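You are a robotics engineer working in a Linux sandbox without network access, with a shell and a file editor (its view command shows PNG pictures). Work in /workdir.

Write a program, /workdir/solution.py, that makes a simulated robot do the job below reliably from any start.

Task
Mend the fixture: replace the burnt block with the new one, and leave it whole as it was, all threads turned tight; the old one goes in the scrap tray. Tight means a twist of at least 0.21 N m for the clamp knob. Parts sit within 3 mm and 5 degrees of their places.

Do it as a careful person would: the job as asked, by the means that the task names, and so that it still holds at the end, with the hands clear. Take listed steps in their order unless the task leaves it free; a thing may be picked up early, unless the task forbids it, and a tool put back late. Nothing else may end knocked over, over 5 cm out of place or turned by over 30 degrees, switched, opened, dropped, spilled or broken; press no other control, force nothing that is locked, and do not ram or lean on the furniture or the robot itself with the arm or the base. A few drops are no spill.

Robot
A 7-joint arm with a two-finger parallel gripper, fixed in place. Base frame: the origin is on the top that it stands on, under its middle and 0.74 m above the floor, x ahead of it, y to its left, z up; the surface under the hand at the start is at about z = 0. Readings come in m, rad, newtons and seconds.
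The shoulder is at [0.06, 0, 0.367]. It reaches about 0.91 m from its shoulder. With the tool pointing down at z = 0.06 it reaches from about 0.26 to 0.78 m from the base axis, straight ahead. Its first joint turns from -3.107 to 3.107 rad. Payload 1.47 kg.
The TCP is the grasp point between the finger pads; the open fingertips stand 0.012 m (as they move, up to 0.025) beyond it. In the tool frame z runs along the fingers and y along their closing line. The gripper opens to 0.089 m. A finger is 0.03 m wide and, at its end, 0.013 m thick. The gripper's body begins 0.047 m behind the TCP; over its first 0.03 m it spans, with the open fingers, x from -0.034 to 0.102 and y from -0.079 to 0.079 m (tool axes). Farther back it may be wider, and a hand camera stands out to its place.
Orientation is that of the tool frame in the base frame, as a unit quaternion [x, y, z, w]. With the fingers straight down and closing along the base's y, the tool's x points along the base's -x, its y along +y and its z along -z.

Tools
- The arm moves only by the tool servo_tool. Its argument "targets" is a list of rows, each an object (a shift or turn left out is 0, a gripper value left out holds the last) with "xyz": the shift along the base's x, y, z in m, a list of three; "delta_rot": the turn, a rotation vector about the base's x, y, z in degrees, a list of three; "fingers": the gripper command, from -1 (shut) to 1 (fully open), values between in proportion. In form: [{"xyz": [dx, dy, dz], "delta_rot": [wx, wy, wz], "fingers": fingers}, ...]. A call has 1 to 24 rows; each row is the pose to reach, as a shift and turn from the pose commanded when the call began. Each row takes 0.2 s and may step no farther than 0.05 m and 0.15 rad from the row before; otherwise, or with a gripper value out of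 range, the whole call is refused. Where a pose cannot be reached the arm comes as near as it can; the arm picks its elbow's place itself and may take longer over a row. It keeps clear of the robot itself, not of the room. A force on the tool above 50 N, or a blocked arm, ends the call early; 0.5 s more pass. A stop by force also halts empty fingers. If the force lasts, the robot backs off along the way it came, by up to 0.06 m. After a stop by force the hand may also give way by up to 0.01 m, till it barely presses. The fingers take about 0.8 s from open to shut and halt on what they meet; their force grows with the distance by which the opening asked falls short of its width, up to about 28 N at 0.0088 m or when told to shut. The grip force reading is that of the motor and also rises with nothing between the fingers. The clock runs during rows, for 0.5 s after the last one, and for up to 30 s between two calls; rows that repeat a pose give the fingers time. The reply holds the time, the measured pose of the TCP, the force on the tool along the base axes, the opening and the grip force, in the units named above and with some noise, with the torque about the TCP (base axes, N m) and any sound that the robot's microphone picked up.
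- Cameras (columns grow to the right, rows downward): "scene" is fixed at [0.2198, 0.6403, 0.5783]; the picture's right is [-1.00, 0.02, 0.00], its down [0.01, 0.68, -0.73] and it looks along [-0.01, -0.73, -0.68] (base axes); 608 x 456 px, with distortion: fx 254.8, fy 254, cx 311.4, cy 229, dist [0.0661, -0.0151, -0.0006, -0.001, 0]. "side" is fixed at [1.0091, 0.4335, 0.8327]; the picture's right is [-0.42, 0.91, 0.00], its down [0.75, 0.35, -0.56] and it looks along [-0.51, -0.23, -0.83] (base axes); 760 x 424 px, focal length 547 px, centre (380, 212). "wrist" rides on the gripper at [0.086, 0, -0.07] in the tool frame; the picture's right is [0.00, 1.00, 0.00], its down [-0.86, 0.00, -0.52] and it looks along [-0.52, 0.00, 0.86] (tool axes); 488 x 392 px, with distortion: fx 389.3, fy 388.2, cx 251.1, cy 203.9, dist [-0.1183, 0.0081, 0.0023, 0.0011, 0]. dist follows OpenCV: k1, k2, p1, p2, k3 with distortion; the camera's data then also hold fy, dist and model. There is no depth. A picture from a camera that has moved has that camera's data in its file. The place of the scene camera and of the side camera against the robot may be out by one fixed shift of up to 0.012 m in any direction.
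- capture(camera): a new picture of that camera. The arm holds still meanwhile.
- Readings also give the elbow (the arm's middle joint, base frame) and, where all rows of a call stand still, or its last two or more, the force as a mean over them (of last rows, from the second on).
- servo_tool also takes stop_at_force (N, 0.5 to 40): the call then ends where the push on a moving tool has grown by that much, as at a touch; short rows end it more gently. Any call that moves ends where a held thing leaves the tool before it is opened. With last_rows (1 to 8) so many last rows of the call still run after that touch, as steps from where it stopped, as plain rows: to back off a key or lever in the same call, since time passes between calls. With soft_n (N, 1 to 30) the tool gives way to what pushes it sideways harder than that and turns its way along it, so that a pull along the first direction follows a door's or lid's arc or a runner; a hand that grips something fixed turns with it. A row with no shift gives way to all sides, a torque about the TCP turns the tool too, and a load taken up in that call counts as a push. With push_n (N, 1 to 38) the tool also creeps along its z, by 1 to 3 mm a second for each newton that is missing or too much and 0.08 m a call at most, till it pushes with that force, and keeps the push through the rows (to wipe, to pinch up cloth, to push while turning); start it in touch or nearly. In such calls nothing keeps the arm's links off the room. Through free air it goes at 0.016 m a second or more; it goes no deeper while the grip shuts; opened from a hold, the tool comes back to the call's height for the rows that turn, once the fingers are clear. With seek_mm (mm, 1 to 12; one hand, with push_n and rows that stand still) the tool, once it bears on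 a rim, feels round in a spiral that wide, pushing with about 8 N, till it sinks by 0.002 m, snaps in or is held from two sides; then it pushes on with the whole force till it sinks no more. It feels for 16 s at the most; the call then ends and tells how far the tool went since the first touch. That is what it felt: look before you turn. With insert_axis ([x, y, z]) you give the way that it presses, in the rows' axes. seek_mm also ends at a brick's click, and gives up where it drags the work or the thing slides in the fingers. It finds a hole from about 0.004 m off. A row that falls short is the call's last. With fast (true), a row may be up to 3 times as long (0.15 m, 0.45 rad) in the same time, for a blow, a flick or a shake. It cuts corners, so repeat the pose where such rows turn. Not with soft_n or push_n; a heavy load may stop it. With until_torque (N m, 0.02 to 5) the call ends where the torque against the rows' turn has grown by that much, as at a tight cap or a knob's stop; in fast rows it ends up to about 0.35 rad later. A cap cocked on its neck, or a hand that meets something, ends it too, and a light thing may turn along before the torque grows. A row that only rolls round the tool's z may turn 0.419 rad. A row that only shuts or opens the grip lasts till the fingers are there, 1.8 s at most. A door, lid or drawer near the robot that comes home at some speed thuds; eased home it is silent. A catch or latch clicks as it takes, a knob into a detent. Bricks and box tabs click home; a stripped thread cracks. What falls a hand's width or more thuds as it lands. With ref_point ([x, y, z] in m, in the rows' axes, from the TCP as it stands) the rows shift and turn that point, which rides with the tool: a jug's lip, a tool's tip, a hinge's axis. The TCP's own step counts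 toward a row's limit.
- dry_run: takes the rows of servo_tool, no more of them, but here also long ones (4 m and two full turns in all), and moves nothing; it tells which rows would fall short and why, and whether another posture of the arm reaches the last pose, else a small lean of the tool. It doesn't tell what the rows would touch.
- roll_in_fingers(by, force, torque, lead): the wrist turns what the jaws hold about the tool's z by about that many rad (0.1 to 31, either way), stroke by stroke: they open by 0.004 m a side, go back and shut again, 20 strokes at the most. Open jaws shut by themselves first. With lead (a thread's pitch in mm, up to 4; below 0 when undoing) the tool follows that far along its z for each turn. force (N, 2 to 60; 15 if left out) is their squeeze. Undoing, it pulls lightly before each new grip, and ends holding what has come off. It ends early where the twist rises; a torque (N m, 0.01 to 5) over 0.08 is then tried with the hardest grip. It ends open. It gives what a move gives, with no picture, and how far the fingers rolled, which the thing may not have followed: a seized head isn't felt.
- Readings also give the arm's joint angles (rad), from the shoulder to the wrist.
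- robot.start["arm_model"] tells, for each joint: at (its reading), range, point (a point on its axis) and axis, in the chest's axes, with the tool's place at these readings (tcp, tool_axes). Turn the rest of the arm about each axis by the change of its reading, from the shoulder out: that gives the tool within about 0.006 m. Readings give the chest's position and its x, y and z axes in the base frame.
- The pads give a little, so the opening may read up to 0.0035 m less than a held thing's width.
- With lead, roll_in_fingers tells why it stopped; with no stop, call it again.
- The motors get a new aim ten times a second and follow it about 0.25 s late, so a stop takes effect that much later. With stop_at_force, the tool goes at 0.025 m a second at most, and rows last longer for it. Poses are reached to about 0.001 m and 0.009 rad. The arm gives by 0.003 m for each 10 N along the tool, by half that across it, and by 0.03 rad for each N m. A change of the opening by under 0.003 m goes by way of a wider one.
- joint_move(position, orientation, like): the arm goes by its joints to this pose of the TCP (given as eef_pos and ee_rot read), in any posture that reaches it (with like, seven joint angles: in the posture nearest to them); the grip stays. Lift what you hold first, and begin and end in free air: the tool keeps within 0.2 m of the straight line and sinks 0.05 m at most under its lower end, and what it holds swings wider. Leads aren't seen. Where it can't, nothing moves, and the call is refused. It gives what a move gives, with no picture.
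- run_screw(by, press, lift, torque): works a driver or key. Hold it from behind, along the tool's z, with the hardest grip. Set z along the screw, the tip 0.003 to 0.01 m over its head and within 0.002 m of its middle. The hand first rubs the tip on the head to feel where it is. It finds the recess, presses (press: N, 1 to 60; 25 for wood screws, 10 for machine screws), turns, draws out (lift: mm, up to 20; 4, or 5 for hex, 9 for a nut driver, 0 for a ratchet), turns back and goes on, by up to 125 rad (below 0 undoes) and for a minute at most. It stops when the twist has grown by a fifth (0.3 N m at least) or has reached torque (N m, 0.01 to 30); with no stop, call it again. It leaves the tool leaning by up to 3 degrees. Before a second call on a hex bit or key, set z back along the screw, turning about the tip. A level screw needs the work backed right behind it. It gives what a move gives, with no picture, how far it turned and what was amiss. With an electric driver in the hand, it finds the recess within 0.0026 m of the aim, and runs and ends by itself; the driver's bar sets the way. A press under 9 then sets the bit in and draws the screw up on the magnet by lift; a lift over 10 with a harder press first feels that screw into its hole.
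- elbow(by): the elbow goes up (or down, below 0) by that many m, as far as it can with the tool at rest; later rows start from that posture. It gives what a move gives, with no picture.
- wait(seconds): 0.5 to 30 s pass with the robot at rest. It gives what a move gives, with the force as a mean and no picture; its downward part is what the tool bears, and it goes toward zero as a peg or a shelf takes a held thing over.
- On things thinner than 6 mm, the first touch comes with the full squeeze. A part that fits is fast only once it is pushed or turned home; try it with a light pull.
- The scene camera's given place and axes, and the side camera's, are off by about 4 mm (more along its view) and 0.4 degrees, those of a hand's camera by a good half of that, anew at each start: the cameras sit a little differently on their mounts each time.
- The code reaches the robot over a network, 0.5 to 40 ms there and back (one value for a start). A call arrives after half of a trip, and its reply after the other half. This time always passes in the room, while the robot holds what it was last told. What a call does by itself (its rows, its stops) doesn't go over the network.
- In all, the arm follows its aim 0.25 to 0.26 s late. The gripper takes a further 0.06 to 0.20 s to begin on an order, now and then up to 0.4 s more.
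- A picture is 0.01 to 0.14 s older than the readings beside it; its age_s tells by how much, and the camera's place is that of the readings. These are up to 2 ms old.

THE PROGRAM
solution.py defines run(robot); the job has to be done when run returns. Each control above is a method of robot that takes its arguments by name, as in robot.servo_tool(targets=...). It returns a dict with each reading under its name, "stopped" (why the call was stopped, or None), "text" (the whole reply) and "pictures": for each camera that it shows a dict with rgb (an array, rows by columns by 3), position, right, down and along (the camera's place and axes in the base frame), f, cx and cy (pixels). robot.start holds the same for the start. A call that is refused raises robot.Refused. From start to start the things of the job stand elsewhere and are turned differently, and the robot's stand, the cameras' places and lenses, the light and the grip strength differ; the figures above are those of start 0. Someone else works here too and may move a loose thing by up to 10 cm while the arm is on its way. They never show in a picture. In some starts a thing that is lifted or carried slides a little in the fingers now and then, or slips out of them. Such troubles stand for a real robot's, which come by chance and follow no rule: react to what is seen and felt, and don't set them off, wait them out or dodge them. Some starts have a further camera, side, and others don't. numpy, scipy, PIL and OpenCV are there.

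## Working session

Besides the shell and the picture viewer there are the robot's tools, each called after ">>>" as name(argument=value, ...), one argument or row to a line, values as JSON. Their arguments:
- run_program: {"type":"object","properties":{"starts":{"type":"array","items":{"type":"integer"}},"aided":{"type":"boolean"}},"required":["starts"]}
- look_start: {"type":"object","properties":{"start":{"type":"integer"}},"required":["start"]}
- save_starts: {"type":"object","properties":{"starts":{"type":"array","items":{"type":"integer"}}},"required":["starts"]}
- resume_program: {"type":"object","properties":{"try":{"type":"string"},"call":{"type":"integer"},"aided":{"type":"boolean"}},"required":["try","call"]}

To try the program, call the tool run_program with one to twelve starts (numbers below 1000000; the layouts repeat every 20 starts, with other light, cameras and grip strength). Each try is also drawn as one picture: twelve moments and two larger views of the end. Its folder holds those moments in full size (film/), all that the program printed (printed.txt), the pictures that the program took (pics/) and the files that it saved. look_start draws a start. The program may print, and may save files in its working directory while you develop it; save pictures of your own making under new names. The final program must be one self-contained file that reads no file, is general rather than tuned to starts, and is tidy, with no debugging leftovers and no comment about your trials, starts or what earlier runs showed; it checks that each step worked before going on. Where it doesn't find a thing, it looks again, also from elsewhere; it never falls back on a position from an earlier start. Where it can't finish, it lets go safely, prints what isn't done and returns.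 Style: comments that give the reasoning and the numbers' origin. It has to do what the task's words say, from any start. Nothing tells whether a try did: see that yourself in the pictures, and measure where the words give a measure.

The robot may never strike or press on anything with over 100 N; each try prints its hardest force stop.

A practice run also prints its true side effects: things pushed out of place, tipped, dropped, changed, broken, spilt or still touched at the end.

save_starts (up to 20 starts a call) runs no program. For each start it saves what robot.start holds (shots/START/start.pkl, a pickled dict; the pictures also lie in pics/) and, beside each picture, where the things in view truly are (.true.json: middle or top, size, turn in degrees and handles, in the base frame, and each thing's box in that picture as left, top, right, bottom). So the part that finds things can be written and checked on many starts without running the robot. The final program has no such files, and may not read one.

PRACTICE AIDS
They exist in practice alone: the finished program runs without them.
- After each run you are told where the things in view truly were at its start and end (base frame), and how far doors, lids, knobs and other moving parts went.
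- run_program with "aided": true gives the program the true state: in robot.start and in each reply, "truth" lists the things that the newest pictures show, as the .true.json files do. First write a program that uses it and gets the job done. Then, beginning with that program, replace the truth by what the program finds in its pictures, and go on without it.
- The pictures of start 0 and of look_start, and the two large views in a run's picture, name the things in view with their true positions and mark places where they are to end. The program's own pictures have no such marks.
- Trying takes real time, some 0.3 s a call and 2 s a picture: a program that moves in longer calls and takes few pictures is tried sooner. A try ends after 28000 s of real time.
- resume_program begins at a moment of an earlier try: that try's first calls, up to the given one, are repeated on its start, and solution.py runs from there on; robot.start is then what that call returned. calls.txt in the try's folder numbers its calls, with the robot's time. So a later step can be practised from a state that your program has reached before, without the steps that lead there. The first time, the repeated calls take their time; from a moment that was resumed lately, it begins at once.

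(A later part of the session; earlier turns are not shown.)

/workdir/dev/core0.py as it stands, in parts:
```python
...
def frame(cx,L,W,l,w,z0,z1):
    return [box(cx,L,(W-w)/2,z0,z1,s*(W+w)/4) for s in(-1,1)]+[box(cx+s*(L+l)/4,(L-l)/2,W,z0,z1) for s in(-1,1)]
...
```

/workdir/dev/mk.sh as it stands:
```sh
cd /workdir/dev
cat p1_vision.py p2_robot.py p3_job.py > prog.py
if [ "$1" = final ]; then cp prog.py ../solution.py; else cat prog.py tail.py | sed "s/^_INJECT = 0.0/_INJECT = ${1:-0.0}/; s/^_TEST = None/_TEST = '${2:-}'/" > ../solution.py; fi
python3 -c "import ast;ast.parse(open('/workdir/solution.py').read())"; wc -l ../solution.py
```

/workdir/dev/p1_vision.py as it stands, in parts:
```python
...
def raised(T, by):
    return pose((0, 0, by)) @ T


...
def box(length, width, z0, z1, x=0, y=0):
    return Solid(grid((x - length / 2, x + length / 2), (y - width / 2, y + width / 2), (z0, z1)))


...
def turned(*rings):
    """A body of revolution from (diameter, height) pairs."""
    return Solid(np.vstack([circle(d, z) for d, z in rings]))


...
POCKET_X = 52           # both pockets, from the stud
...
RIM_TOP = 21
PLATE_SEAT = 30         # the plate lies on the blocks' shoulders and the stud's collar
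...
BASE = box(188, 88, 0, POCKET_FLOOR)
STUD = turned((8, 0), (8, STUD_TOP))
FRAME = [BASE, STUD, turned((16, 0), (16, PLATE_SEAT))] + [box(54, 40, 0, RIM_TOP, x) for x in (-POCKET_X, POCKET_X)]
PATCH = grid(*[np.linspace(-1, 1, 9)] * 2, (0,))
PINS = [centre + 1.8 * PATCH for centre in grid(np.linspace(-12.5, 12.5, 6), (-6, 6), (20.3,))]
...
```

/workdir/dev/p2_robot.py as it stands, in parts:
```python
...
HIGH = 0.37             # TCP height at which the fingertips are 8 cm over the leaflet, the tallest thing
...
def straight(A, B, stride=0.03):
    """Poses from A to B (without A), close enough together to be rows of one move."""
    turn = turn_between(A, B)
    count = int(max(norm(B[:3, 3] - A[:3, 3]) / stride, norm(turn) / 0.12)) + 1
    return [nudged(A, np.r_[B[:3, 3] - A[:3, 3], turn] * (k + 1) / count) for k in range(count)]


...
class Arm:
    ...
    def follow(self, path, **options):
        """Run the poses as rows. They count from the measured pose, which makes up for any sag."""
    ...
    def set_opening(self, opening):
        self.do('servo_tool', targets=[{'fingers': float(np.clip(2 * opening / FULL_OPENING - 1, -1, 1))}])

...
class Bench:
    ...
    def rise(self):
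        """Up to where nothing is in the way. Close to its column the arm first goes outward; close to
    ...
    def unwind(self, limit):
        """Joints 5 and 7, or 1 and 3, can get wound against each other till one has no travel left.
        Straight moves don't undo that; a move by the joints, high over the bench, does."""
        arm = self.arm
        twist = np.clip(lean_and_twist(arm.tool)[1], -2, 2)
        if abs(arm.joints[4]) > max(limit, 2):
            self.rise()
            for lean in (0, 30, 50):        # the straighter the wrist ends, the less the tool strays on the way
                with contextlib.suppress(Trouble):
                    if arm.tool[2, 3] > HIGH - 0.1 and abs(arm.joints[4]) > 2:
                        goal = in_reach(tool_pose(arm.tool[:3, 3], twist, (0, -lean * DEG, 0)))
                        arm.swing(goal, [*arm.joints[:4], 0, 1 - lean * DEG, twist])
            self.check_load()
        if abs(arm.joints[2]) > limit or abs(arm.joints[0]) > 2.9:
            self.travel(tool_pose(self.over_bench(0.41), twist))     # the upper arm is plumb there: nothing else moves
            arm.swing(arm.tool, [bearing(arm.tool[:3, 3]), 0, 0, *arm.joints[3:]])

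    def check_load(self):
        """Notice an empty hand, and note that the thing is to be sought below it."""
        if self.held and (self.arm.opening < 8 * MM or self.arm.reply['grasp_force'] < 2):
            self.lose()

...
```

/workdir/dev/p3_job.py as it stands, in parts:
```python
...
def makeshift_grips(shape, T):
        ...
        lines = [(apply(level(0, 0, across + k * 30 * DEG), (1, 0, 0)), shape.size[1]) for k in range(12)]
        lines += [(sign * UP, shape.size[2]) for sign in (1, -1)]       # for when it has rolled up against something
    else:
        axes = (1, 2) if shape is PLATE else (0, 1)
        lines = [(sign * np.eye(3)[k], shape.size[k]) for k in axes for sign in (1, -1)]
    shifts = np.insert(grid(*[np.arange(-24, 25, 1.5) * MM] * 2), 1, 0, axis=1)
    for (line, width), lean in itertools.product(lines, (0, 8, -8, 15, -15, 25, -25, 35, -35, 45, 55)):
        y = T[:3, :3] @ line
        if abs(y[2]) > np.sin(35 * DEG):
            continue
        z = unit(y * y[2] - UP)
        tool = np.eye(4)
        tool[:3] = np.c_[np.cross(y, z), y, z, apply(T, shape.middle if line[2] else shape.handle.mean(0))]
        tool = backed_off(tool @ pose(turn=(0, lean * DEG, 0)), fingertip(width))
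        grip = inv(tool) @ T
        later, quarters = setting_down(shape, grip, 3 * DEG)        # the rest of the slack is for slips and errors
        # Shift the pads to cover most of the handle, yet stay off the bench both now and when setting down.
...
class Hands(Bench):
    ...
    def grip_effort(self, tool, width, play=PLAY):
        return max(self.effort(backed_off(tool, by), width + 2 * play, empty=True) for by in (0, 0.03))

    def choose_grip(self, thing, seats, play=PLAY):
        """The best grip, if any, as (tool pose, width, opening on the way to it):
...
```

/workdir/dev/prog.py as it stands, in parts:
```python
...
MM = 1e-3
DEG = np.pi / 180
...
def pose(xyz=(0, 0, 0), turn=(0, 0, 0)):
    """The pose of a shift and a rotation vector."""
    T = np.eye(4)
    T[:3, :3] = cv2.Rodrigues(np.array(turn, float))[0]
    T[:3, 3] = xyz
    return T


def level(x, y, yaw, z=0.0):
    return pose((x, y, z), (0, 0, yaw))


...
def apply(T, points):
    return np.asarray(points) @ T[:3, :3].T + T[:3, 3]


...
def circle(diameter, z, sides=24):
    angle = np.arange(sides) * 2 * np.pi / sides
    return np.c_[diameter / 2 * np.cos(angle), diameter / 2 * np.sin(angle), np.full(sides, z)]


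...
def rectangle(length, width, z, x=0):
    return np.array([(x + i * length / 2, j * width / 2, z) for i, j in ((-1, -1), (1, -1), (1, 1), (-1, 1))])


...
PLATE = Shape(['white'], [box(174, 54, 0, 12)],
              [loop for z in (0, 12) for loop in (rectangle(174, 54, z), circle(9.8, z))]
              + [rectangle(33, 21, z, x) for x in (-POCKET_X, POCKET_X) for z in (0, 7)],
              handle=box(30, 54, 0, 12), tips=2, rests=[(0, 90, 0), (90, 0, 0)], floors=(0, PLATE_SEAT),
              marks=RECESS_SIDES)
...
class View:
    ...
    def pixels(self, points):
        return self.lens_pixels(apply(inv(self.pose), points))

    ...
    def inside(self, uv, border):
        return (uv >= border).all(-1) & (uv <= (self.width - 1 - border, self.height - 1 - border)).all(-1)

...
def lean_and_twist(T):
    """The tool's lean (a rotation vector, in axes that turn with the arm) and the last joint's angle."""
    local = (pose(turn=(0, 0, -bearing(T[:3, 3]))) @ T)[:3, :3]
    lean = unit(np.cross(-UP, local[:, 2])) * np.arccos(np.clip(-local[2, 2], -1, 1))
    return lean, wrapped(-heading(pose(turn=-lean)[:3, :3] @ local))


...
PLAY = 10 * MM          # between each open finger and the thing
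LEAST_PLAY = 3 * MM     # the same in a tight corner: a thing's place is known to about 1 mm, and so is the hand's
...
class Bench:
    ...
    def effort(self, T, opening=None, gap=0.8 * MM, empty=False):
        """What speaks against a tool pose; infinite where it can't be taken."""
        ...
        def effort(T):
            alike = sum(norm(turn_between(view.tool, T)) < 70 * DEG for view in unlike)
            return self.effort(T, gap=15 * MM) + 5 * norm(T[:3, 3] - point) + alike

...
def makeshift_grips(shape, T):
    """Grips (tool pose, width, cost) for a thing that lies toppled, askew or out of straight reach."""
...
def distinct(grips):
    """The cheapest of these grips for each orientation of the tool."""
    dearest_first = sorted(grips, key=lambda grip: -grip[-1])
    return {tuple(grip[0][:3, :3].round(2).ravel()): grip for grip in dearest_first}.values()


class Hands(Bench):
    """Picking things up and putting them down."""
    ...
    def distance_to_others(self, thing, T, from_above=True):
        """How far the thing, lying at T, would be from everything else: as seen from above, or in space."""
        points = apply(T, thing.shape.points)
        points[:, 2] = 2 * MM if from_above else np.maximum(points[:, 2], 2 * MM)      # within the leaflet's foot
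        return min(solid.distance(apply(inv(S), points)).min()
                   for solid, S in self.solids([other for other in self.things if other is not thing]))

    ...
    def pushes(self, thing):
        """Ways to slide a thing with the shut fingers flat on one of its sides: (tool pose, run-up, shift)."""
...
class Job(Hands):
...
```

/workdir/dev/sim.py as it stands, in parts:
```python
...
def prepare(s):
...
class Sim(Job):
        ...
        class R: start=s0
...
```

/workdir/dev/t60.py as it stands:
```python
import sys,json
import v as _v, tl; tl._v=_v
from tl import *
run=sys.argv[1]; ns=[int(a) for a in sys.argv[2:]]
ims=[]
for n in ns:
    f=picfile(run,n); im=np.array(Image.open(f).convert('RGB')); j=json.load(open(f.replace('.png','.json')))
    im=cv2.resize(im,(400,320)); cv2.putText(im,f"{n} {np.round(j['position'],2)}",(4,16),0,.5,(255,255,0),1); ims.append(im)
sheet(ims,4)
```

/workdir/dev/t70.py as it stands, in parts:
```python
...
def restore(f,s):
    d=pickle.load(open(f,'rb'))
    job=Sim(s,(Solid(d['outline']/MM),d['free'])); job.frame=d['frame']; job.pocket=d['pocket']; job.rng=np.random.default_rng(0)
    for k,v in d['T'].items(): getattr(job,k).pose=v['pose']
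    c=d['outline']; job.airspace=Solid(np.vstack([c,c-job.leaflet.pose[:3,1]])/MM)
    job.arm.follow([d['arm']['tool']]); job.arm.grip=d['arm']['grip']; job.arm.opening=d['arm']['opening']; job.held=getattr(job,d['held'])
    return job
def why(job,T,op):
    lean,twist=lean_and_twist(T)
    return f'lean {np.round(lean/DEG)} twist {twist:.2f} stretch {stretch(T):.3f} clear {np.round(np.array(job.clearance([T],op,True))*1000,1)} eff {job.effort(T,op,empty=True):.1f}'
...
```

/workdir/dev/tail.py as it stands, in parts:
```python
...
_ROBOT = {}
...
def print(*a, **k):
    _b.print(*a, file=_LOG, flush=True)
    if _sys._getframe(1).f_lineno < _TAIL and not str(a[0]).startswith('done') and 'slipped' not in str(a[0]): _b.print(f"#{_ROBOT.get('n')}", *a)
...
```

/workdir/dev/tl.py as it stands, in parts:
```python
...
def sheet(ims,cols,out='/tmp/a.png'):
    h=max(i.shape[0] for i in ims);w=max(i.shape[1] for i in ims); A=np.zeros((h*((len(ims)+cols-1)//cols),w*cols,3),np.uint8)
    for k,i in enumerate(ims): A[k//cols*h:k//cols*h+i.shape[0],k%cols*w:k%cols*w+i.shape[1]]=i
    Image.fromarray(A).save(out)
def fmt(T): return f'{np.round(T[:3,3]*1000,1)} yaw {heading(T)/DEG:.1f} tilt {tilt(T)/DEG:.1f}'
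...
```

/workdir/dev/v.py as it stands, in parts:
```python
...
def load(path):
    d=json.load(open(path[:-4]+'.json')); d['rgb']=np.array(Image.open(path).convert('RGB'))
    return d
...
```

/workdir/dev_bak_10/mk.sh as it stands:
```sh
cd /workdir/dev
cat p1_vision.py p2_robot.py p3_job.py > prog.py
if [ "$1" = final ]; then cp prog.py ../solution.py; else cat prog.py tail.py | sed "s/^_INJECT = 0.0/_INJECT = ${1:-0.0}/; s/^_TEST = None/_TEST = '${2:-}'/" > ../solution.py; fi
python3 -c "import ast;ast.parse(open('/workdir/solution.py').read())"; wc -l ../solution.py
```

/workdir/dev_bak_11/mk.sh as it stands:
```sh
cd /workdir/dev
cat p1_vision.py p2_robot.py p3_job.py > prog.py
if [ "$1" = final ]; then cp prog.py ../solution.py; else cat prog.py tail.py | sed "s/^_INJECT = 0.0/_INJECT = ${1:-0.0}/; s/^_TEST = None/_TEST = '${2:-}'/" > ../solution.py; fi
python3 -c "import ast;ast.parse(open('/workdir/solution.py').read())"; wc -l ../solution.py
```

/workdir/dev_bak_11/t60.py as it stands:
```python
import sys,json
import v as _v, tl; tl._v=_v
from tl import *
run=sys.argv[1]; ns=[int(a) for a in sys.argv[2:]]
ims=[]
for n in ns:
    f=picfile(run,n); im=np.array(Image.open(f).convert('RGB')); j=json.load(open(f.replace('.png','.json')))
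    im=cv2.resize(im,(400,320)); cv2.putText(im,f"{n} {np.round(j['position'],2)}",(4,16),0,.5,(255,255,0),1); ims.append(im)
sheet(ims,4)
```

```bash
cd /workdir/dev; export OMP_NUM_THREADS=1; ls ../runs/072_start3027/*.pkl; python3 t60.py 072_start3027 89 93 95 97 2>&1 | tail -1; grep -n "recognise" ../runs/072_start3027/log.txt | sed -n 6,14p
cat > t73.py <<'E'
from t70 import *
job=restore(sorted(glob.glob('../runs/072_start3027/park_*.pkl'),key=lambda f:int(f.split('_')[-1][:-4]))[-1],7); job.held=None; job.arm.opening=.06
print(fmt(job.frame),fmt(job.leaflet.pose),fmt(job.knob.pose),fmt(job.new.pose),fmt(job.tray.pose))
job.plate.pose=pose((.2646,-.5198,.0383),(0,0,91.2*DEG))@pose(turn=(54.8*DEG,0,0))
print(np.round(apply(job.plate.pose,PLATE.corners)*1000))
for T,w,c in distinct(makeshift_grips(PLATE,job.plate.pose)): print(round(w,3),round(c,1),np.round(T[:3,3]*1000),why(job,T,w+2*PLAY))
T=job.plate.pose; job.plate.pose=T
P=list(job.pushes(job.plate)); print(len(P))
for t,r,s in P[::15]: print(np.round(r*1000),np.round(t[:3,3]*1000),why(job,t,0))
job.plate.pose=None
for t,r,s in P:
    print(np.round(s*1000),[round(1000*job.distance_to_others(job.plate,pose(k*s)@T,False),1) for k in np.linspace(0,1,8)],[round(job.effort(pose(k*s)@t,0),1) for k in np.linspace(0,1,8)])
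E
python3 t73.py
```

```text
../runs/072_start3027/park_64.pkl
../runs/072_start3027/park_83.pkl
71: #89 recognise1 guide plate 0.40 [259.1, -508.9, 30.0] yaw 91.2 tilt 0.0 ERR [-9.9, 11.1, -6.0] dyaw 0.2 truetilt 55
74: #91 recognise1 guide plate 0.58 [270.4, -526.4, 38.0] yaw 91.2 tilt 0.0 ERR [1.4, -6.4, 2.0] dyaw 0.2 truetilt 55
75: #91 recognise2 guide plate 0.44 [275.8, -518.4, 47.4] yaw 90.8 tilt 0.0 ERR [6.8, 1.6, 11.4] dyaw -0.2 truetilt 55
78: #93 recognise1 guide plate 0.70 [257.0, -611.3, 111.1] yaw 99.0 tilt 88.9 ERR [-6.0, -91.3, 69.2] dyaw 8.0 truetilt 55
79: #93 recognise2 guide plate 0.94 [264.6, -519.8, 38.3] yaw 91.2 tilt 54.8 ERR [0.5, 0.3, -0.2] dyaw 0.2 truetilt 55
84: #95 recognise1 guide plate 0.87 [264.6, -519.8, 38.3] yaw 91.3 tilt 54.8 ERR [0.5, 0.3, -0.2] dyaw 0.3 truetilt 55
87: #97 recognise1 guide plate 0.95 [264.5, -519.9, 38.2] yaw 91.2 tilt 54.8 ERR [0.4, 0.2, -0.4] dyaw 0.2 truetilt 55
88: #97 recognise2 guide plate 0.89 [264.6, -519.9, 38.3] yaw 91.2 tilt 54.8 ERR [0.5, 0.2, -0.2] dyaw 0.2 truetilt 55
93: #99 recognise1 guide plate 0.96 [264.2, -519.6, 38.2] yaw 91.3 tilt 54.8 ERR [0.1, 0.5, -0.4] dyaw 0.3 truetilt 55
[ 250.5 -519.9    0. ] yaw 90.1 tilt 0.0 [ -78.4 -457.6    0. ] yaw 76.8 tilt 0.0 [ 119.7 -515.6    0. ] yaw -152.1 tilt 0.0 [ 201.7 -700.6    0. ] yaw 28.0 tilt 0.0 [ 262.8 -320.7    0. ] yaw 101.0 tilt 0.0
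[[ 282. -606.   16.]
 [ 292. -606.   23.]
 [ 251. -607.   60.]
 [ 261. -607.   67.]
 [ 278. -432.   16.]
 [ 288. -432.   23.]
 [ 247. -433.   60.]
 [ 257. -433.   67.]]
0.056 2 [ 289. -519.   56.] lean [-51.  21.   0.] twist 1.97 stretch 0.628 clear [ 1.3 42.2] eff 3.0
0.056 2 [ 289. -519.   56.] lean [-51.  21.   0.] twist -1.18 stretch 0.628 clear [ 1.3 -2. ] eff inf
60
[-0.  5.  0.] [ 278. -625.   48.] lean [-20.  -1.   0.] twist 0.32 stretch 0.595 clear [ 1.5 23. ] eff 0.6
[-5. -0.  0.] [ 312. -524.   47.] lean [ 1. 15. -0.] twist -1.14 stretch 0.575 clear [ 3.8 29.3] eff 0.4
[ 0. -5.  0.] [ 274. -409.   48.] lean [-20.   2.   0.] twist 0.46 stretch 0.412 clear [ 5. 23.] eff 0.6
[5. 0. 0.] [ 221. -518.   48.] lean [ 21. -14.   0.] twist 0.33 stretch 0.434 clear [ 0.9 25.3] eff 0.6
[-1. 25.  0.] [np.float64(0.2), np.float64(0.2), np.float64(0.2), np.float64(0.2), np.float64(0.2), np.float64(0.2), np.float64(0.2), np.float64(0.2)] [np.float64(0.4), np.float64(0.4), np.float64(0.4), np.float64(0.4), np.float64(0.4), np.float64(0.4), inf, inf]
[-1. 50.  0.] [np.float64(0.2), np.float64(0.2), np.float64(0.2), np.float64(0.2), np.float64(0.2), np.float64(0.2), np.float64(0.2), np.float64(-1.6)] [np.float64(0.4), np.float64(0.4), np.float64(0.4), inf, inf, inf, inf, inf]
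[-2. 80.  0.] [np.float64(0.2), np.float64(0.2), np.float64(0.2), np.float64(0.2), np.float64(0.2), np.float64(0.2), np.float64(0.2), np.float64(0.2)] [np.float64(0.4), np.float64(0.4), inf, inf, inf, inf, inf, inf]
[ -2. 110.   0.] [np.float64(0.2), np.float64(0.2), np.float64(0.2), np.float64(0.2), np.float64(-2.0), np.float64(0.2), np.float64(0.2), np.float64(0.2)] [np.float64(0.4), np.float64(0.4), inf, inf, inf, inf, inf, inf]
[ -3. 140.   0.] [np.float64(0.2), np.float64(0.2), np.float64(0.2), np.float64(0.2), np.float64(0.2), np.float64(-1.8), np.float64(0.2), np.float64(-0.5)] [np.float64(0.4), inf, inf, inf, inf, inf, inf, inf]
[ 4. 25.  0.] [np.float64(0.2), np.float64(0.2), np.float64(0.2), np.float64(0.2), np.float64(0.2), np.float64(0.2), np.float64(0.2), np.float64(0.2)] [np.float64(0.4), np.float64(0.4), np.float64(0.4), np.float64(0.4), np.float64(0.4), np.float64(0.4), inf, inf]
[ 8. 49.  0.] [np.float64(0.2), np.float64(0.2), np.float64(0.2), np.float64(0.2), np.float64(0.2), np.float64(0.2), np.float64(0.2), np.float64(0.2)] [np.float64(0.4), np.float64(0.4), np.float64(0.4), inf, inf, inf, inf, inf]
[12. 79.  0.] [np.float64(0.2), np.float64(0.2), np.float64(0.2), np.float64(0.2), np.float64(0.2), np.float64(-0.6), np.float64(-0.4), np.float64(-1.9)] [np.float64(0.4), np.float64(0.4), inf, inf, inf, np.float64(0.4), np.float64(0.4), np.float64(0.4)]
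[ 17. 109.   0.] [np.float64(0.2), np.float64(0.2), np.float64(0.2), np.float64(0.2), np.float64(0.2), np.float64(-1.7), np.float64(-0.7), np.float64(1.8)] [np.float64(0.4), np.float64(0.4), inf, inf, np.float64(0.4), np.float64(0.4), np.float64(0.4), np.float64(0.4)]
[ 21. 138.   0.] [np.float64(0.2), np.float64(0.2), np.float64(0.2), np.float64(0.2), np.float64(-1.9), np.float64(1.4), np.float64(-1.0), np.float64(-1.0)] [np.float64(0.4), inf, inf, np.float64(0.4), np.float64(0.4), np.float64(0.4), np.float64(0.4), np.float64(0.4)]
[-5. 25.  0.] [np.float64(0.2), np.float64(0.2), np.float64(0.2), np.float64(0.2), np.float64(0.2), np.float64(0.2), np.float64(0.2), np.float64(0.2)] [np.float64(0.4), np.float64(0.4), np.float64(0.4), np.float64(0.4), np.float64(0.4), np.float64(0.4), inf, inf]
[-10.  49.   0.] [np.float64(0.2), np.float64(0.2), np.float64(0.2), np.float64(0.2), np.float64(0.2), np.float64(0.2), np.float64(0.2), np.float64(-2.3)] [np.float64(0.4), np.float64(0.4), np.float64(0.4), inf, inf, inf, inf, inf]
[-16.  78.   0.] [np.float64(0.2), np.float64(0.2), np.float64(0.2), np.float64(0.2), np.float64(0.2), np.float64(-1.6), np.float64(-3.5), np.float64(-4.8)] [np.float64(0.4), np.float64(0.4), inf, inf, inf, inf, inf, inf]
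[-21. 108.   0.] [np.float64(0.2), np.float64(0.2), np.float64(0.2), np.float64(0.1), np.float64(-2.6), np.float64(-4.8), np.float64(-4.8), np.float64(-4.8)] [np.float64(0.4), np.float64(0.4), inf, inf, inf, inf, inf, inf]
[-27. 137.   0.] [np.float64(0.2), np.float64(0.2), np.float64(0.2), np.float64(-2.1), np.float64(-4.8), np.float64(-4.8), np.float64(-4.8), np.float64(-4.8)] [np.float64(0.4), inf, inf, inf, inf, inf, inf, inf]
[-25.  -1.   0.] [np.float64(0.2), np.float64(0.2), np.float64(0.2), np.float64(-2.5), np.float64(-4.8), np.float64(-4.8), np.float64(-4.8), np.float64(-4.8)] [np.float64(0.4), np.float64(0.4), np.float64(0.4), np.float64(0.4), np.float64(0.4), np.float64(0.4), np.float64(0.4), np.float64(0.4)]
[-50.  -1.   0.] [np.float64(0.2), np.float64(0.2), np.float64(-4.8), np.float64(-4.8), np.float64(-6.8), np.float64(-4.8), np.float64(-4.8), np.float64(-1.1)] [np.float64(0.4), np.float64(0.4), np.float64(0.4), np.float64(0.4), np.float64(0.4), np.float64(0.4), inf, inf]
[-80.  -2.   0.] [np.float64(0.2), np.float64(-3.2), np.float64(-4.8), np.float64(-4.8), np.float64(-4.8), np.float64(0.2), np.float64(0.2), np.float64(4.7)] [np.float64(0.4), np.float64(0.4), np.float64(0.4), np.float64(0.4), inf, inf, inf, inf]
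[-110.   -2.    0.] [np.float64(0.2), np.float64(-4.8), np.float64(-6.2), np.float64(-3.9), np.float64(0.2), np.float64(3.2), np.float64(9.2), np.float64(19.2)] [np.float64(0.4), np.float64(0.4), np.float64(0.4), inf, inf, inf, np.float64(0.4), np.float64(0.5)]
[-140.   -3.    0.] [np.float64(0.2), np.float64(-4.8), np.float64(-4.8), np.float64(0.2), np.float64(4.7), np.float64(14.9), np.float64(13.0), np.float64(5.0)] [np.float64(0.4), np.float64(0.4), inf, inf, inf, np.float64(0.4), np.float64(0.6), np.float64(0.6)]
[-25.   4.   0.] [np.float64(0.2), np.float64(0.2), np.float64(0.2), np.float64(-2.3), np.float64(-4.8), np.float64(-4.8), np.float64(-4.8), np.float64(-4.8)] [np.float64(0.4), np.float64(0.4), np.float64(0.4), np.float64(0.4), np.float64(0.4), np.float64(0.4), np.float64(0.4), np.float64(0.4)]
[-49.   8.   0.] [np.float64(0.2), np.float64(0.2), np.float64(-4.8), np.float64(-4.8), np.float64(-4.8), np.float64(-4.8), np.float64(-4.8), np.float64(-1.7)] [np.float64(0.4), np.float64(0.4), np.float64(0.4), np.float64(0.4), np.float64(0.4), np.float64(0.4), inf, inf]
[-79.  12.   0.] [np.float64(0.2), np.float64(-2.8), np.float64(-4.8), np.float64(-4.8), np.float64(-4.8), np.float64(0.2), np.float64(0.2), np.float64(3.7)] [np.float64(0.4), np.float64(0.4), np.float64(0.4), np.float64(0.4), inf, inf, inf, inf]
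[-109.   17.    0.] [np.float64(0.2), np.float64(-4.8), np.float64(-4.8), np.float64(-4.5), np.float64(0.2), np.float64(2.3), np.float64(8.0), np.float64(20.4)] [np.float64(0.4), np.float64(0.4), np.float64(0.4), inf, inf, inf, np.float64(0.7), np.float64(0.5)]
[-138.   21.    0.] [np.float64(0.2), np.float64(-4.8), np.float64(-4.8), np.float64(0.2), np.float64(3.7), np.float64(13.7), np.float64(13.4), np.float64(6.8)] [np.float64(0.4), np.float64(0.4), inf, inf, inf, np.float64(0.6), np.float64(0.6), np.float64(0.6)]
[-25.  -5.   0.] [np.float64(0.2), np.float64(0.2), np.float64(0.2), np.float64(-2.3), np.float64(-4.8), np.float64(-4.8), np.float64(-4.8), np.float64(-4.8)] [np.float64(0.4), np.float64(0.4), np.float64(0.4), np.float64(0.4), np.float64(0.4), np.float64(0.4), np.float64(0.4), np.float64(0.4)]
[-49. -10.   0.] [np.float64(0.2), np.float64(0.2), np.float64(-4.8), np.float64(-4.8), np.float64(-4.8), np.float64(-4.8), np.float64(-4.8), np.float64(-1.8)] [np.float64(0.4), np.float64(0.4), np.float64(0.4), np.float64(0.4), np.float64(0.4), np.float64(0.4), inf, inf]
[-78. -16.   0.] [np.float64(0.2), np.float64(-3.0), np.float64(-4.8), np.float64(-4.8), np.float64(-4.8), np.float64(0.2), np.float64(0.2), np.float64(3.4)] [np.float64(0.4), np.float64(0.4), np.float64(0.4), np.float64(0.4), inf, inf, inf, inf]
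[-108.  -21.    0.] [np.float64(0.2), np.float64(-4.8), np.float64(-4.8), np.float64(-4.6), np.float64(0.2), np.float64(2.0), np.float64(10.6), np.float64(20.3)] [np.float64(0.4), np.float64(0.4), np.float64(0.4), inf, inf, inf, inf, np.float64(0.5)]
[-137.  -27.    0.] [np.float64(0.2), np.float64(-4.8), np.float64(-4.8), np.float64(0.2), np.float64(3.4), np.float64(13.0), np.float64(13.5), np.float64(7.2)] [np.float64(0.4), np.float64(0.4), inf, inf, inf, np.float64(0.5), np.float64(0.5), np.float64(0.5)]
[  1. -25.   0.] [np.float64(0.2), np.float64(0.2), np.float64(0.2), np.float64(0.2), np.float64(0.2), np.float64(0.2), np.float64(0.2), np.float64(0.2)] [np.float64(0.4), np.float64(0.4), np.float64(0.4), np.float64(0.4), np.float64(0.4), inf, inf, inf]
[  1. -50.   0.] [np.float64(0.2), np.float64(0.2), np.float64(0.2), np.float64(0.2), np.float64(0.2), np.float64(0.2), np.float64(0.2), np.float64(0.2)] [np.float64(0.4), np.float64(0.4), np.float64(0.4), inf, inf, inf, inf, inf]
[  2. -80.   0.] [np.float64(0.2), np.float64(0.2), np.float64(0.2), np.float64(0.2), np.float64(0.2), np.float64(0.2), np.float64(0.2), np.float64(0.2)] [np.float64(0.4), np.float64(0.4), inf, inf, inf, inf, inf, inf]
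[   2. -110.    0.] [np.float64(0.2), np.float64(0.2), np.float64(0.2), np.float64(0.2), np.float64(0.2), np.float64(0.2), np.float64(0.2), np.float64(0.2)] [np.float64(0.4), np.float64(0.4), inf, inf, inf, inf, inf, inf]
[   3. -140.    0.] [np.float64(0.2), np.float64(0.2), np.float64(0.2), np.float64(0.2), np.float64(0.2), np.float64(0.2), np.float64(0.2), np.float64(0.2)] [np.float64(0.4), inf, inf, inf, inf, inf, inf, inf]
[ -4. -25.   0.] [np.float64(0.2), np.float64(0.2), np.float64(0.2), np.float64(0.2), np.float64(0.2), np.float64(0.2), np.float64(0.2), np.float64(0.2)] [np.float64(0.4), np.float64(0.4), np.float64(0.4), np.float64(0.4), np.float64(0.4), inf, inf, inf]
[ -8. -49.   0.] [np.float64(0.2), np.float64(0.2), np.float64(0.2), np.float64(0.2), np.float64(0.2), np.float64(0.2), np.float64(0.2), np.float64(0.2)] [np.float64(0.4), np.float64(0.4), np.float64(0.4), inf, inf, inf, inf, inf]
[-12. -79.   0.] [np.float64(0.2), np.float64(0.2), np.float64(0.2), np.float64(0.2), np.float64(0.2), np.float64(-0.8), np.float64(-1.7), np.float64(-3.7)] [np.float64(0.4), np.float64(0.4), inf, inf, inf, inf, inf, inf]
[ -17. -109.    0.] [np.float64(0.2), np.float64(0.2), np.float64(0.2), np.float64(0.2), np.float64(-0.8), np.float64(-3.2), np.float64(-4.8), np.float64(-4.8)] [np.float64(0.4), np.float64(0.4), inf, inf, inf, inf, inf, inf]
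[ -21. -138.    0.] [np.float64(0.2), np.float64(0.2), np.float64(0.2), np.float64(-1.3), np.float64(-3.7), np.float64(-4.8), np.float64(-4.8), np.float64(-4.8)] [np.float64(0.4), inf, inf, inf, inf, inf, inf, inf]
[  5. -25.   0.] [np.float64(0.2), np.float64(0.2), np.float64(0.2), np.float64(0.2), np.float64(0.2), np.float64(0.2), np.float64(0.2), np.float64(0.2)] [np.float64(0.4), np.float64(0.4), np.float64(0.4), np.float64(0.4), np.float64(0.4), np.float64(0.4), inf, inf]
[ 10. -49.   0.] [np.float64(0.2), np.float64(0.2), np.float64(0.2), np.float64(0.2), np.float64(0.2), np.float64(0.2), np.float64(0.2), np.float64(0.2)] [np.float64(0.4), np.float64(0.4), np.float64(0.4), inf, inf, inf, inf, inf]
[ 16. -78.   0.] [np.float64(0.2), np.float64(0.2), np.float64(0.2), np.float64(0.2), np.float64(0.2), np.float64(0.2), np.float64(0.2), np.float64(0.2)] [np.float64(0.4), np.float64(0.4), inf, inf, inf, inf, np.float64(0.4), np.float64(0.4)]
[  21. -108.    0.] [np.float64(0.2), np.float64(0.2), np.float64(0.2), np.float64(0.2), np.float64(0.2), np.float64(0.2), np.float64(2.1), np.float64(5.2)] [np.float64(0.4), np.float64(0.4), inf, inf, inf, np.float64(0.4), np.float64(0.4), np.float64(0.4)]
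[  27. -137.    0.] [np.float64(0.2), np.float64(0.2), np.float64(0.2), np.float64(0.2), np.float64(0.2), np.float64(3.2), np.float64(7.1), np.float64(10.9)] [np.float64(0.4), inf, inf, inf, np.float64(0.4), np.float64(0.4), np.float64(0.4), np.float64(0.4)]
[25.  1.  0.] [np.float64(0.2), np.float64(0.2), np.float64(0.2), np.float64(0.2), np.float64(0.2), np.float64(1.9), np.float64(5.4), np.float64(9.0)] [np.float64(0.6), inf, inf, inf, inf, inf, inf, inf]
[50.  1.  0.] [np.float64(0.2), np.float64(0.2), np.float64(0.2), np.float64(5.4), np.float64(12.6), np.float64(19.7), np.float64(22.3), np.float64(22.3)] [np.float64(0.6), inf, inf, inf, inf, inf, np.float64(0.6), np.float64(0.9)]
[80.  2.  0.] [np.float64(0.2), np.float64(0.2), np.float64(6.9), np.float64(18.3), np.float64(22.3), np.float64(25.6), np.float64(37.0), np.float64(44.3)] [np.float64(0.6), inf, inf, inf, np.float64(0.7), np.float64(1.1), np.float64(1.2), np.float64(1.2)]
[110.   2.   0.] [np.float64(0.2), np.float64(0.2), np.float64(15.4), np.float64(22.3), np.float64(31.3), np.float64(44.3), np.float64(47.2), np.float64(61.1)] [np.float64(0.6), inf, inf, np.float64(0.8), np.float64(1.2), np.float64(1.2), np.float64(1.2), np.float64(1.2)]
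[140.   3.   0.] [np.float64(0.2), np.float64(4.0), np.float64(22.3), np.float64(28.5), np.float64(44.3), np.float64(52.9), np.float64(62.8), np.float64(66.2)] [np.float64(0.6), inf, inf, np.float64(1.2), np.float64(1.2), np.float64(1.2), np.float64(1.2), np.float64(1.2)]
[25. -4.  0.] [np.float64(0.2), np.float64(0.2), np.float64(0.2), np.float64(0.2), np.float64(0.2), np.float64(1.7), np.float64(5.2), np.float64(8.7)] [np.float64(0.6), inf, inf, inf, inf, inf, inf, inf]
[49. -8.  0.] [np.float64(0.2), np.float64(0.2), np.float64(0.2), np.float64(5.2), np.float64(12.3), np.float64(19.3), np.float64(22.3), np.float64(22.3)] [np.float64(0.6), inf, inf, inf, inf, inf, np.float64(0.6), np.float64(0.9)]
[ 79. -12.   0.] [np.float64(0.2), np.float64(0.2), np.float64(6.6), np.float64(17.9), np.float64(22.3), np.float64(24.9), np.float64(36.2), np.float64(44.3)] [np.float64(0.6), inf, inf, inf, np.float64(0.7), np.float64(1.1), np.float64(1.2), np.float64(1.2)]
[109. -17.   0.] [np.float64(0.2), np.float64(0.2), np.float64(15.1), np.float64(22.3), np.float64(30.6), np.float64(44.3), np.float64(46.1), np.float64(61.6)] [np.float64(0.6), inf, inf, np.float64(0.8), np.float64(1.2), np.float64(1.2), np.float64(1.2), np.float64(1.2)]
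[138. -21.   0.] [np.float64(0.2), np.float64(3.8), np.float64(22.3), np.float64(27.7), np.float64(44.3), np.float64(51.7), np.float64(71.5), np.float64(89.8)] [np.float64(0.6), inf, np.float64(0.6), np.float64(1.2), np.float64(1.2), np.float64(1.2), np.float64(1.2), np.float64(1.2)]
[25.  5.  0.] [np.float64(0.2), np.float64(0.2), np.float64(0.2), np.float64(0.2), np.float64(0.2), np.float64(1.5), np.float64(5.1), np.float64(8.6)] [np.float64(0.6), inf, inf, inf, inf, inf, inf, inf]
[49. 10.  0.] [np.float64(0.2), np.float64(0.2), np.float64(0.2), np.float64(5.1), np.float64(12.1), np.float64(19.1), np.float64(22.3), np.float64(22.3)] [np.float64(0.6), inf, inf, inf, inf, inf, np.float64(2.1), np.float64(2.3)]
[78. 16.  0.] [np.float64(0.2), np.float64(0.2), np.float64(6.5), np.float64(17.7), np.float64(22.3), np.float64(24.5), np.float64(35.8), np.float64(42.1)] [np.float64(0.6), inf, inf, inf, np.float64(2.1), inf, np.float64(2.7), np.float64(2.7)]
[108.  21.   0.] [np.float64(0.2), np.float64(0.2), np.float64(14.9), np.float64(22.3), np.float64(30.2), np.float64(42.1), np.float64(42.1), np.float64(42.0)] [np.float64(0.6), inf, inf, np.float64(2.2), inf, np.float64(2.7), np.float64(2.7), np.float64(2.7)]
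[137.  27.   0.] [np.float64(0.2), np.float64(3.7), np.float64(22.3), np.float64(27.3), np.float64(42.1), np.float64(42.1), np.float64(42.0), np.float64(48.2)] [np.float64(0.6), inf, inf, inf, np.float64(2.7), np.float64(2.7), np.float64(2.7), np.float64(2.5)]
```

View /tmp/a.png

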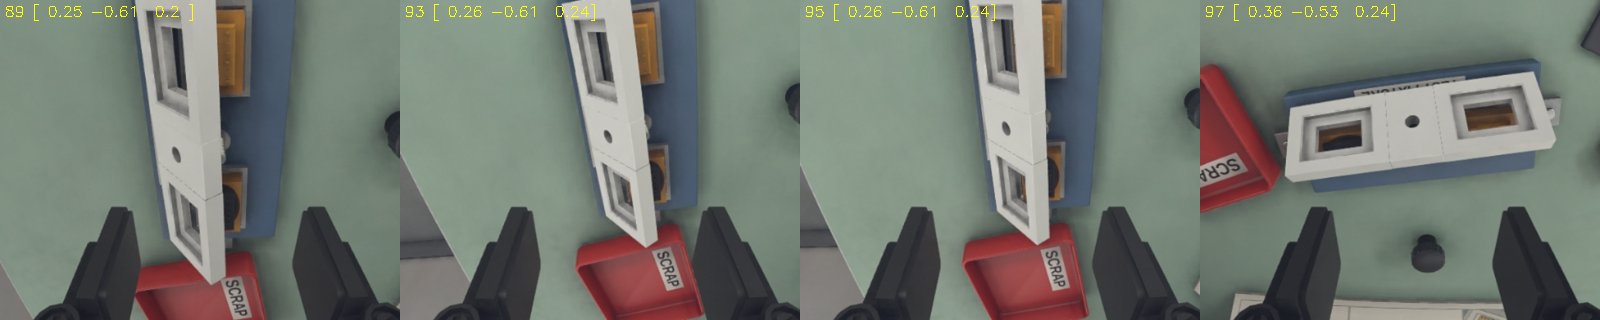

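```bash
cd /workdir/dev; export OMP_NUM_THREADS=1
sed -i 's/np.sin(35 \* DEG)/np.sin(40 * DEG)/' p3_job.py; bash mk.sh 0
cat > t73.py <<'E'
from t70 import *
import itertools
for s in range(20):
  try: job=Sim(s,prepare(s))
  except Exception as e: print(s,'no'); continue
  job.knob.pose=None; job.arm.opening=.06; out=[]
  for side in (0,np.pi):
    job.plate.pose=job.frame@level(0,0,side)@pose((0,-.0141,.0383))@pose(turn=(55.5*DEG,0,0))
    g=job.choose_grip(job.plate,()) or job.choose_grip(job.plate,(),LEAST_PLAY)
    out.append('none' if g is None else f'w{g[1]*1000:.0f}/{g[2]*1000:.0f} lean {np.round(lean_and_twist(g[0])[0][:2]/DEG)} e{job.grip_effort(g[0],g[1],(g[2]-g[1])/2):.1f}')
  print(s,out,flush=True)
E
python3 t73.py
cat > t74.py <<'E'
from t70 import *
ims=[]
for run,n in (('071_start3006',78),('071_start3006',81),('071_start3006',85),('071_start3000',263)):
    d=pickle.load(open(sorted(glob.glob(f'../runs/{run}/park_*.pkl'))[0],'rb')); F=d['frame']; V=R(run,n)
    for end in (1,-1):
        c=apply(F,(end*.106,0,0.003)); u=V.pixels(c)
        if not V.inside(u,15): continue
        im=cv2.resize(V.rgb.clip(0,255).astype(np.uint8),None,fx=4,fy=4,interpolation=cv2.INTER_CUBIC)
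        for z,col in((0,(255,0,0)),(3,(255,255,0))):
            P=V.pixels(apply(F,rectangle(24,24,z,end*106)*MM)); cv2.polylines(im,[((P+.5)*4).astype(np.int32)],True,col,1)
        P=V.pixels(apply(F,(circle(10,8)+(end*106,0,0))*MM)); cv2.polylines(im,[((P+.5)*4).astype(np.int32)],True,(0,255,255),1)
        c=((u+.5)*4).astype(int); ims.append(np.array(Image.fromarray(im).crop((c[0]-170,c[1]-170,c[0]+170,c[1]+170))))
sheet(ims,3)
E
python3 t74.py
```

```text
2201 ../solution.py
0 ['w12/32 lean [-33.  11.] e1.0', 'w12/32 lean [ 33. -10.] e0.6']
1 ['w12/32 lean [-39.  14.] e1.0', 'w12/32 lean [ 40. -12.] e0.8']
2 ['w12/32 lean [-41.  -7.] e0.9', 'w12/32 lean [41.  9.] e1.6']
3 ['w12/32 lean [-39.  16.] e1.0', 'w12/32 lean [23. 35.] e1.0']
4 ['w12/32 lean [-32. -12.] e0.6', 'w12/32 lean [ 40. -12.] e0.8']
5 ['w12/32 lean [ 23. -35.] e2.3', 'w12/32 lean [-33.  10.] e0.8']
6 ['w12/32 lean [-41.  -9.] e0.9', 'w12/32 lean [ 17. -38.] e2.8']
7 ['w12/32 lean [39. 14.] e1.0', 'w12/32 lean [-40. -13.] e0.9']
8 ['w12/32 lean [-41.   7.] e1.0', 'w12/32 lean [41. -5.] e0.9']
9 ['w12/32 lean [-33. -10.] e0.7', 'w12/32 lean [23. 35.] e1.0']
10 ['w12/32 lean [-37.  19.] e1.0', 'w12/32 lean [33.  9.] e1.1']
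11 ['w12/32 lean [-42.  -2.] e0.8', 'w12/32 lean [41.  5.] e1.0']
12 ['w12/32 lean [-40.  13.] e1.0', 'w12/32 lean [ 40. -11.] e0.9']
13 ['w12/32 lean [-41.  -5.] e0.9', 'w12/32 lean [41.  7.] e1.0']
14 ['w12/32 lean [39. 14.] e1.0', 'w12/32 lean [-40. -13.] e1.0']
15 ['w12/32 lean [-34.  -8.] e0.6', 'w12/32 lean [33.  9.] e1.0']
16 ['w12/32 lean [-41.   7.] e1.0', 'w12/32 lean [41. -5.] e0.8']
17 ['w12/32 lean [39. 14.] e1.0', 'w12/32 lean [-40. -13.] e0.9']
18 ['w12/32 lean [-41.  -7.] e0.8', 'w12/32 lean [41.  9.] e1.0']
19 ['w12/32 lean [-24.  34.] e1.0', 'w12/32 lean [38. 18.] e1.0']
```

View /tmp/a.png

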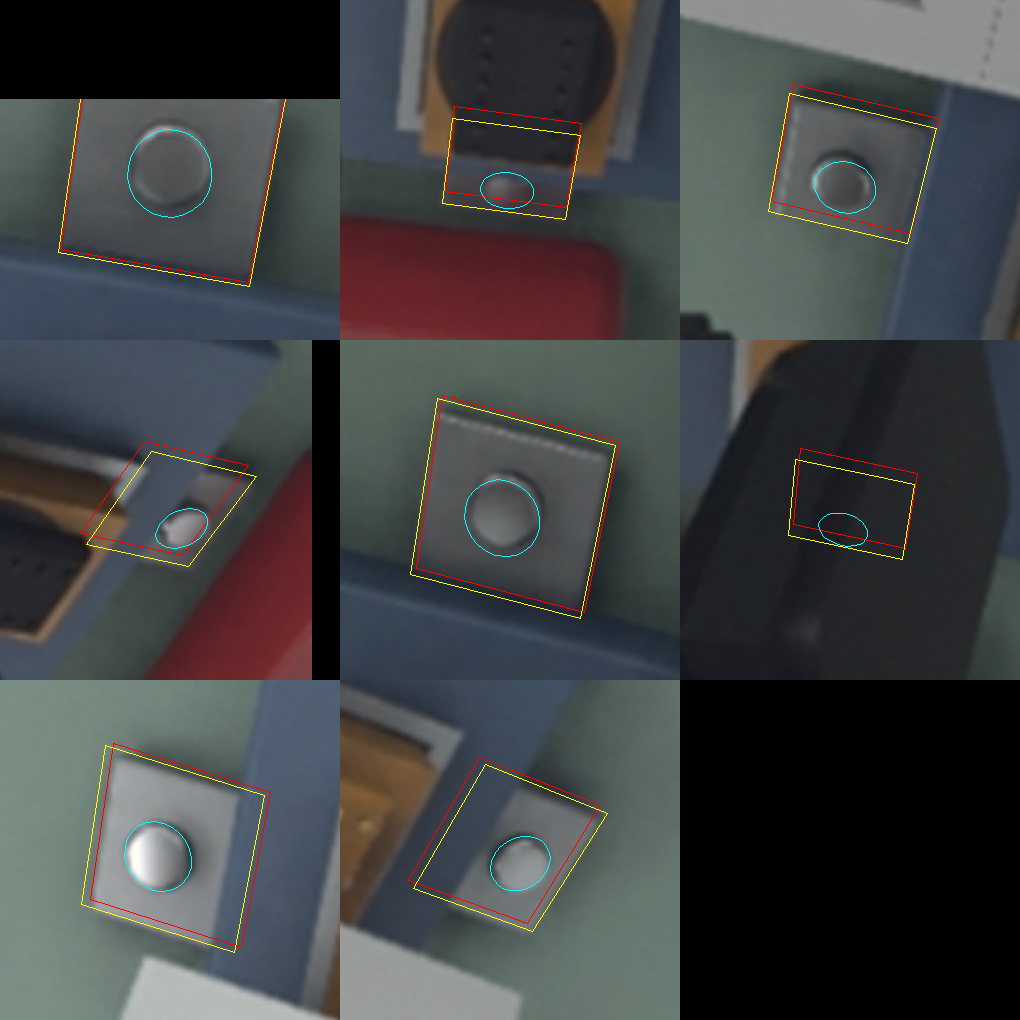

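```bash
cd /workdir/dev; export OMP_NUM_THREADS=1
python3 - <<'E'
p=open('p1_vision.py').read()
a='''FRAME = [BASE, STUD, turned((16, 0), (16, PLATE_SEAT))] + [box(54, 40, 0, RIM_TOP, x) for x in (-POCKET_X, POCKET_X)]
'''
b='''COLLAR = turned((16, 0), (16, PLATE_SEAT))
TABS = box(236, 24, 0, 7)       # by which the base is bolted down
FRAME = [BASE, STUD, COLLAR, TABS] + [box(54, 40, 0, RIM_TOP, x) for x in (-POCKET_X, POCKET_X)]
'''
assert a in p; p=p.replace(a,b); open('p1_vision.py','w').write(p)
p=open('p2_robot.py').read()
a='''        if abs(arm.joints[4]) > max(limit, 2):
            self.rise()
'''
b='''        if abs(arm.joints[4]) > max(limit, 2) or abs(arm.twist) > 3:
            self.rise()
'''
assert a in p; p=p.replace(a,b)
a='''                    if arm.tool[2, 3] > HIGH - 0.1 and abs(arm.joints[4]) > 2:
'''
b='''                    if arm.tool[2, 3] > HIGH - 0.1 and (abs(arm.joints[4]) > 2 or abs(arm.twist) > 3):
'''
assert a in p; p=p.replace(a,b); open('p2_robot.py','w').write(p)
E
cat >> tail.py <<'E'
if _TEST == 'lean':
    _lift = Hands.lift
    def _lift3(self):
        _lift(self)
        if self.held is self.plate and not _ROBOT.get('l'):
            _ROBOT['l'] = 1; rng = _ROBOT['rng']; arm = self.arm
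            shift = self.frame[:3, :3] @ (rng.uniform(-.01, .01), rng.choice((-1, 1)) * rng.uniform(.017, .024), 0.012)
            arm.follow(straight(arm.tool, pose(shift) @ arm.tool)); arm.set_opening(0.085); arm.follow([raised(arm.tool, 0.03)]); arm.set_opening(0)
            _ROBOT['inj'] = _ROBOT['n']; self.check_load()
    Hands.lift = _lift3
    _steps = Job.steps
    Job.steps = lambda self: _steps(self)[:3] + _steps(self)[-2:-1]
E
sed -n 104,104p ../runs/072_start3006/calls.txt; bash mk.sh 0 lean
```

```text
104 372.8 s servo_tool
2215 ../solution.py
```

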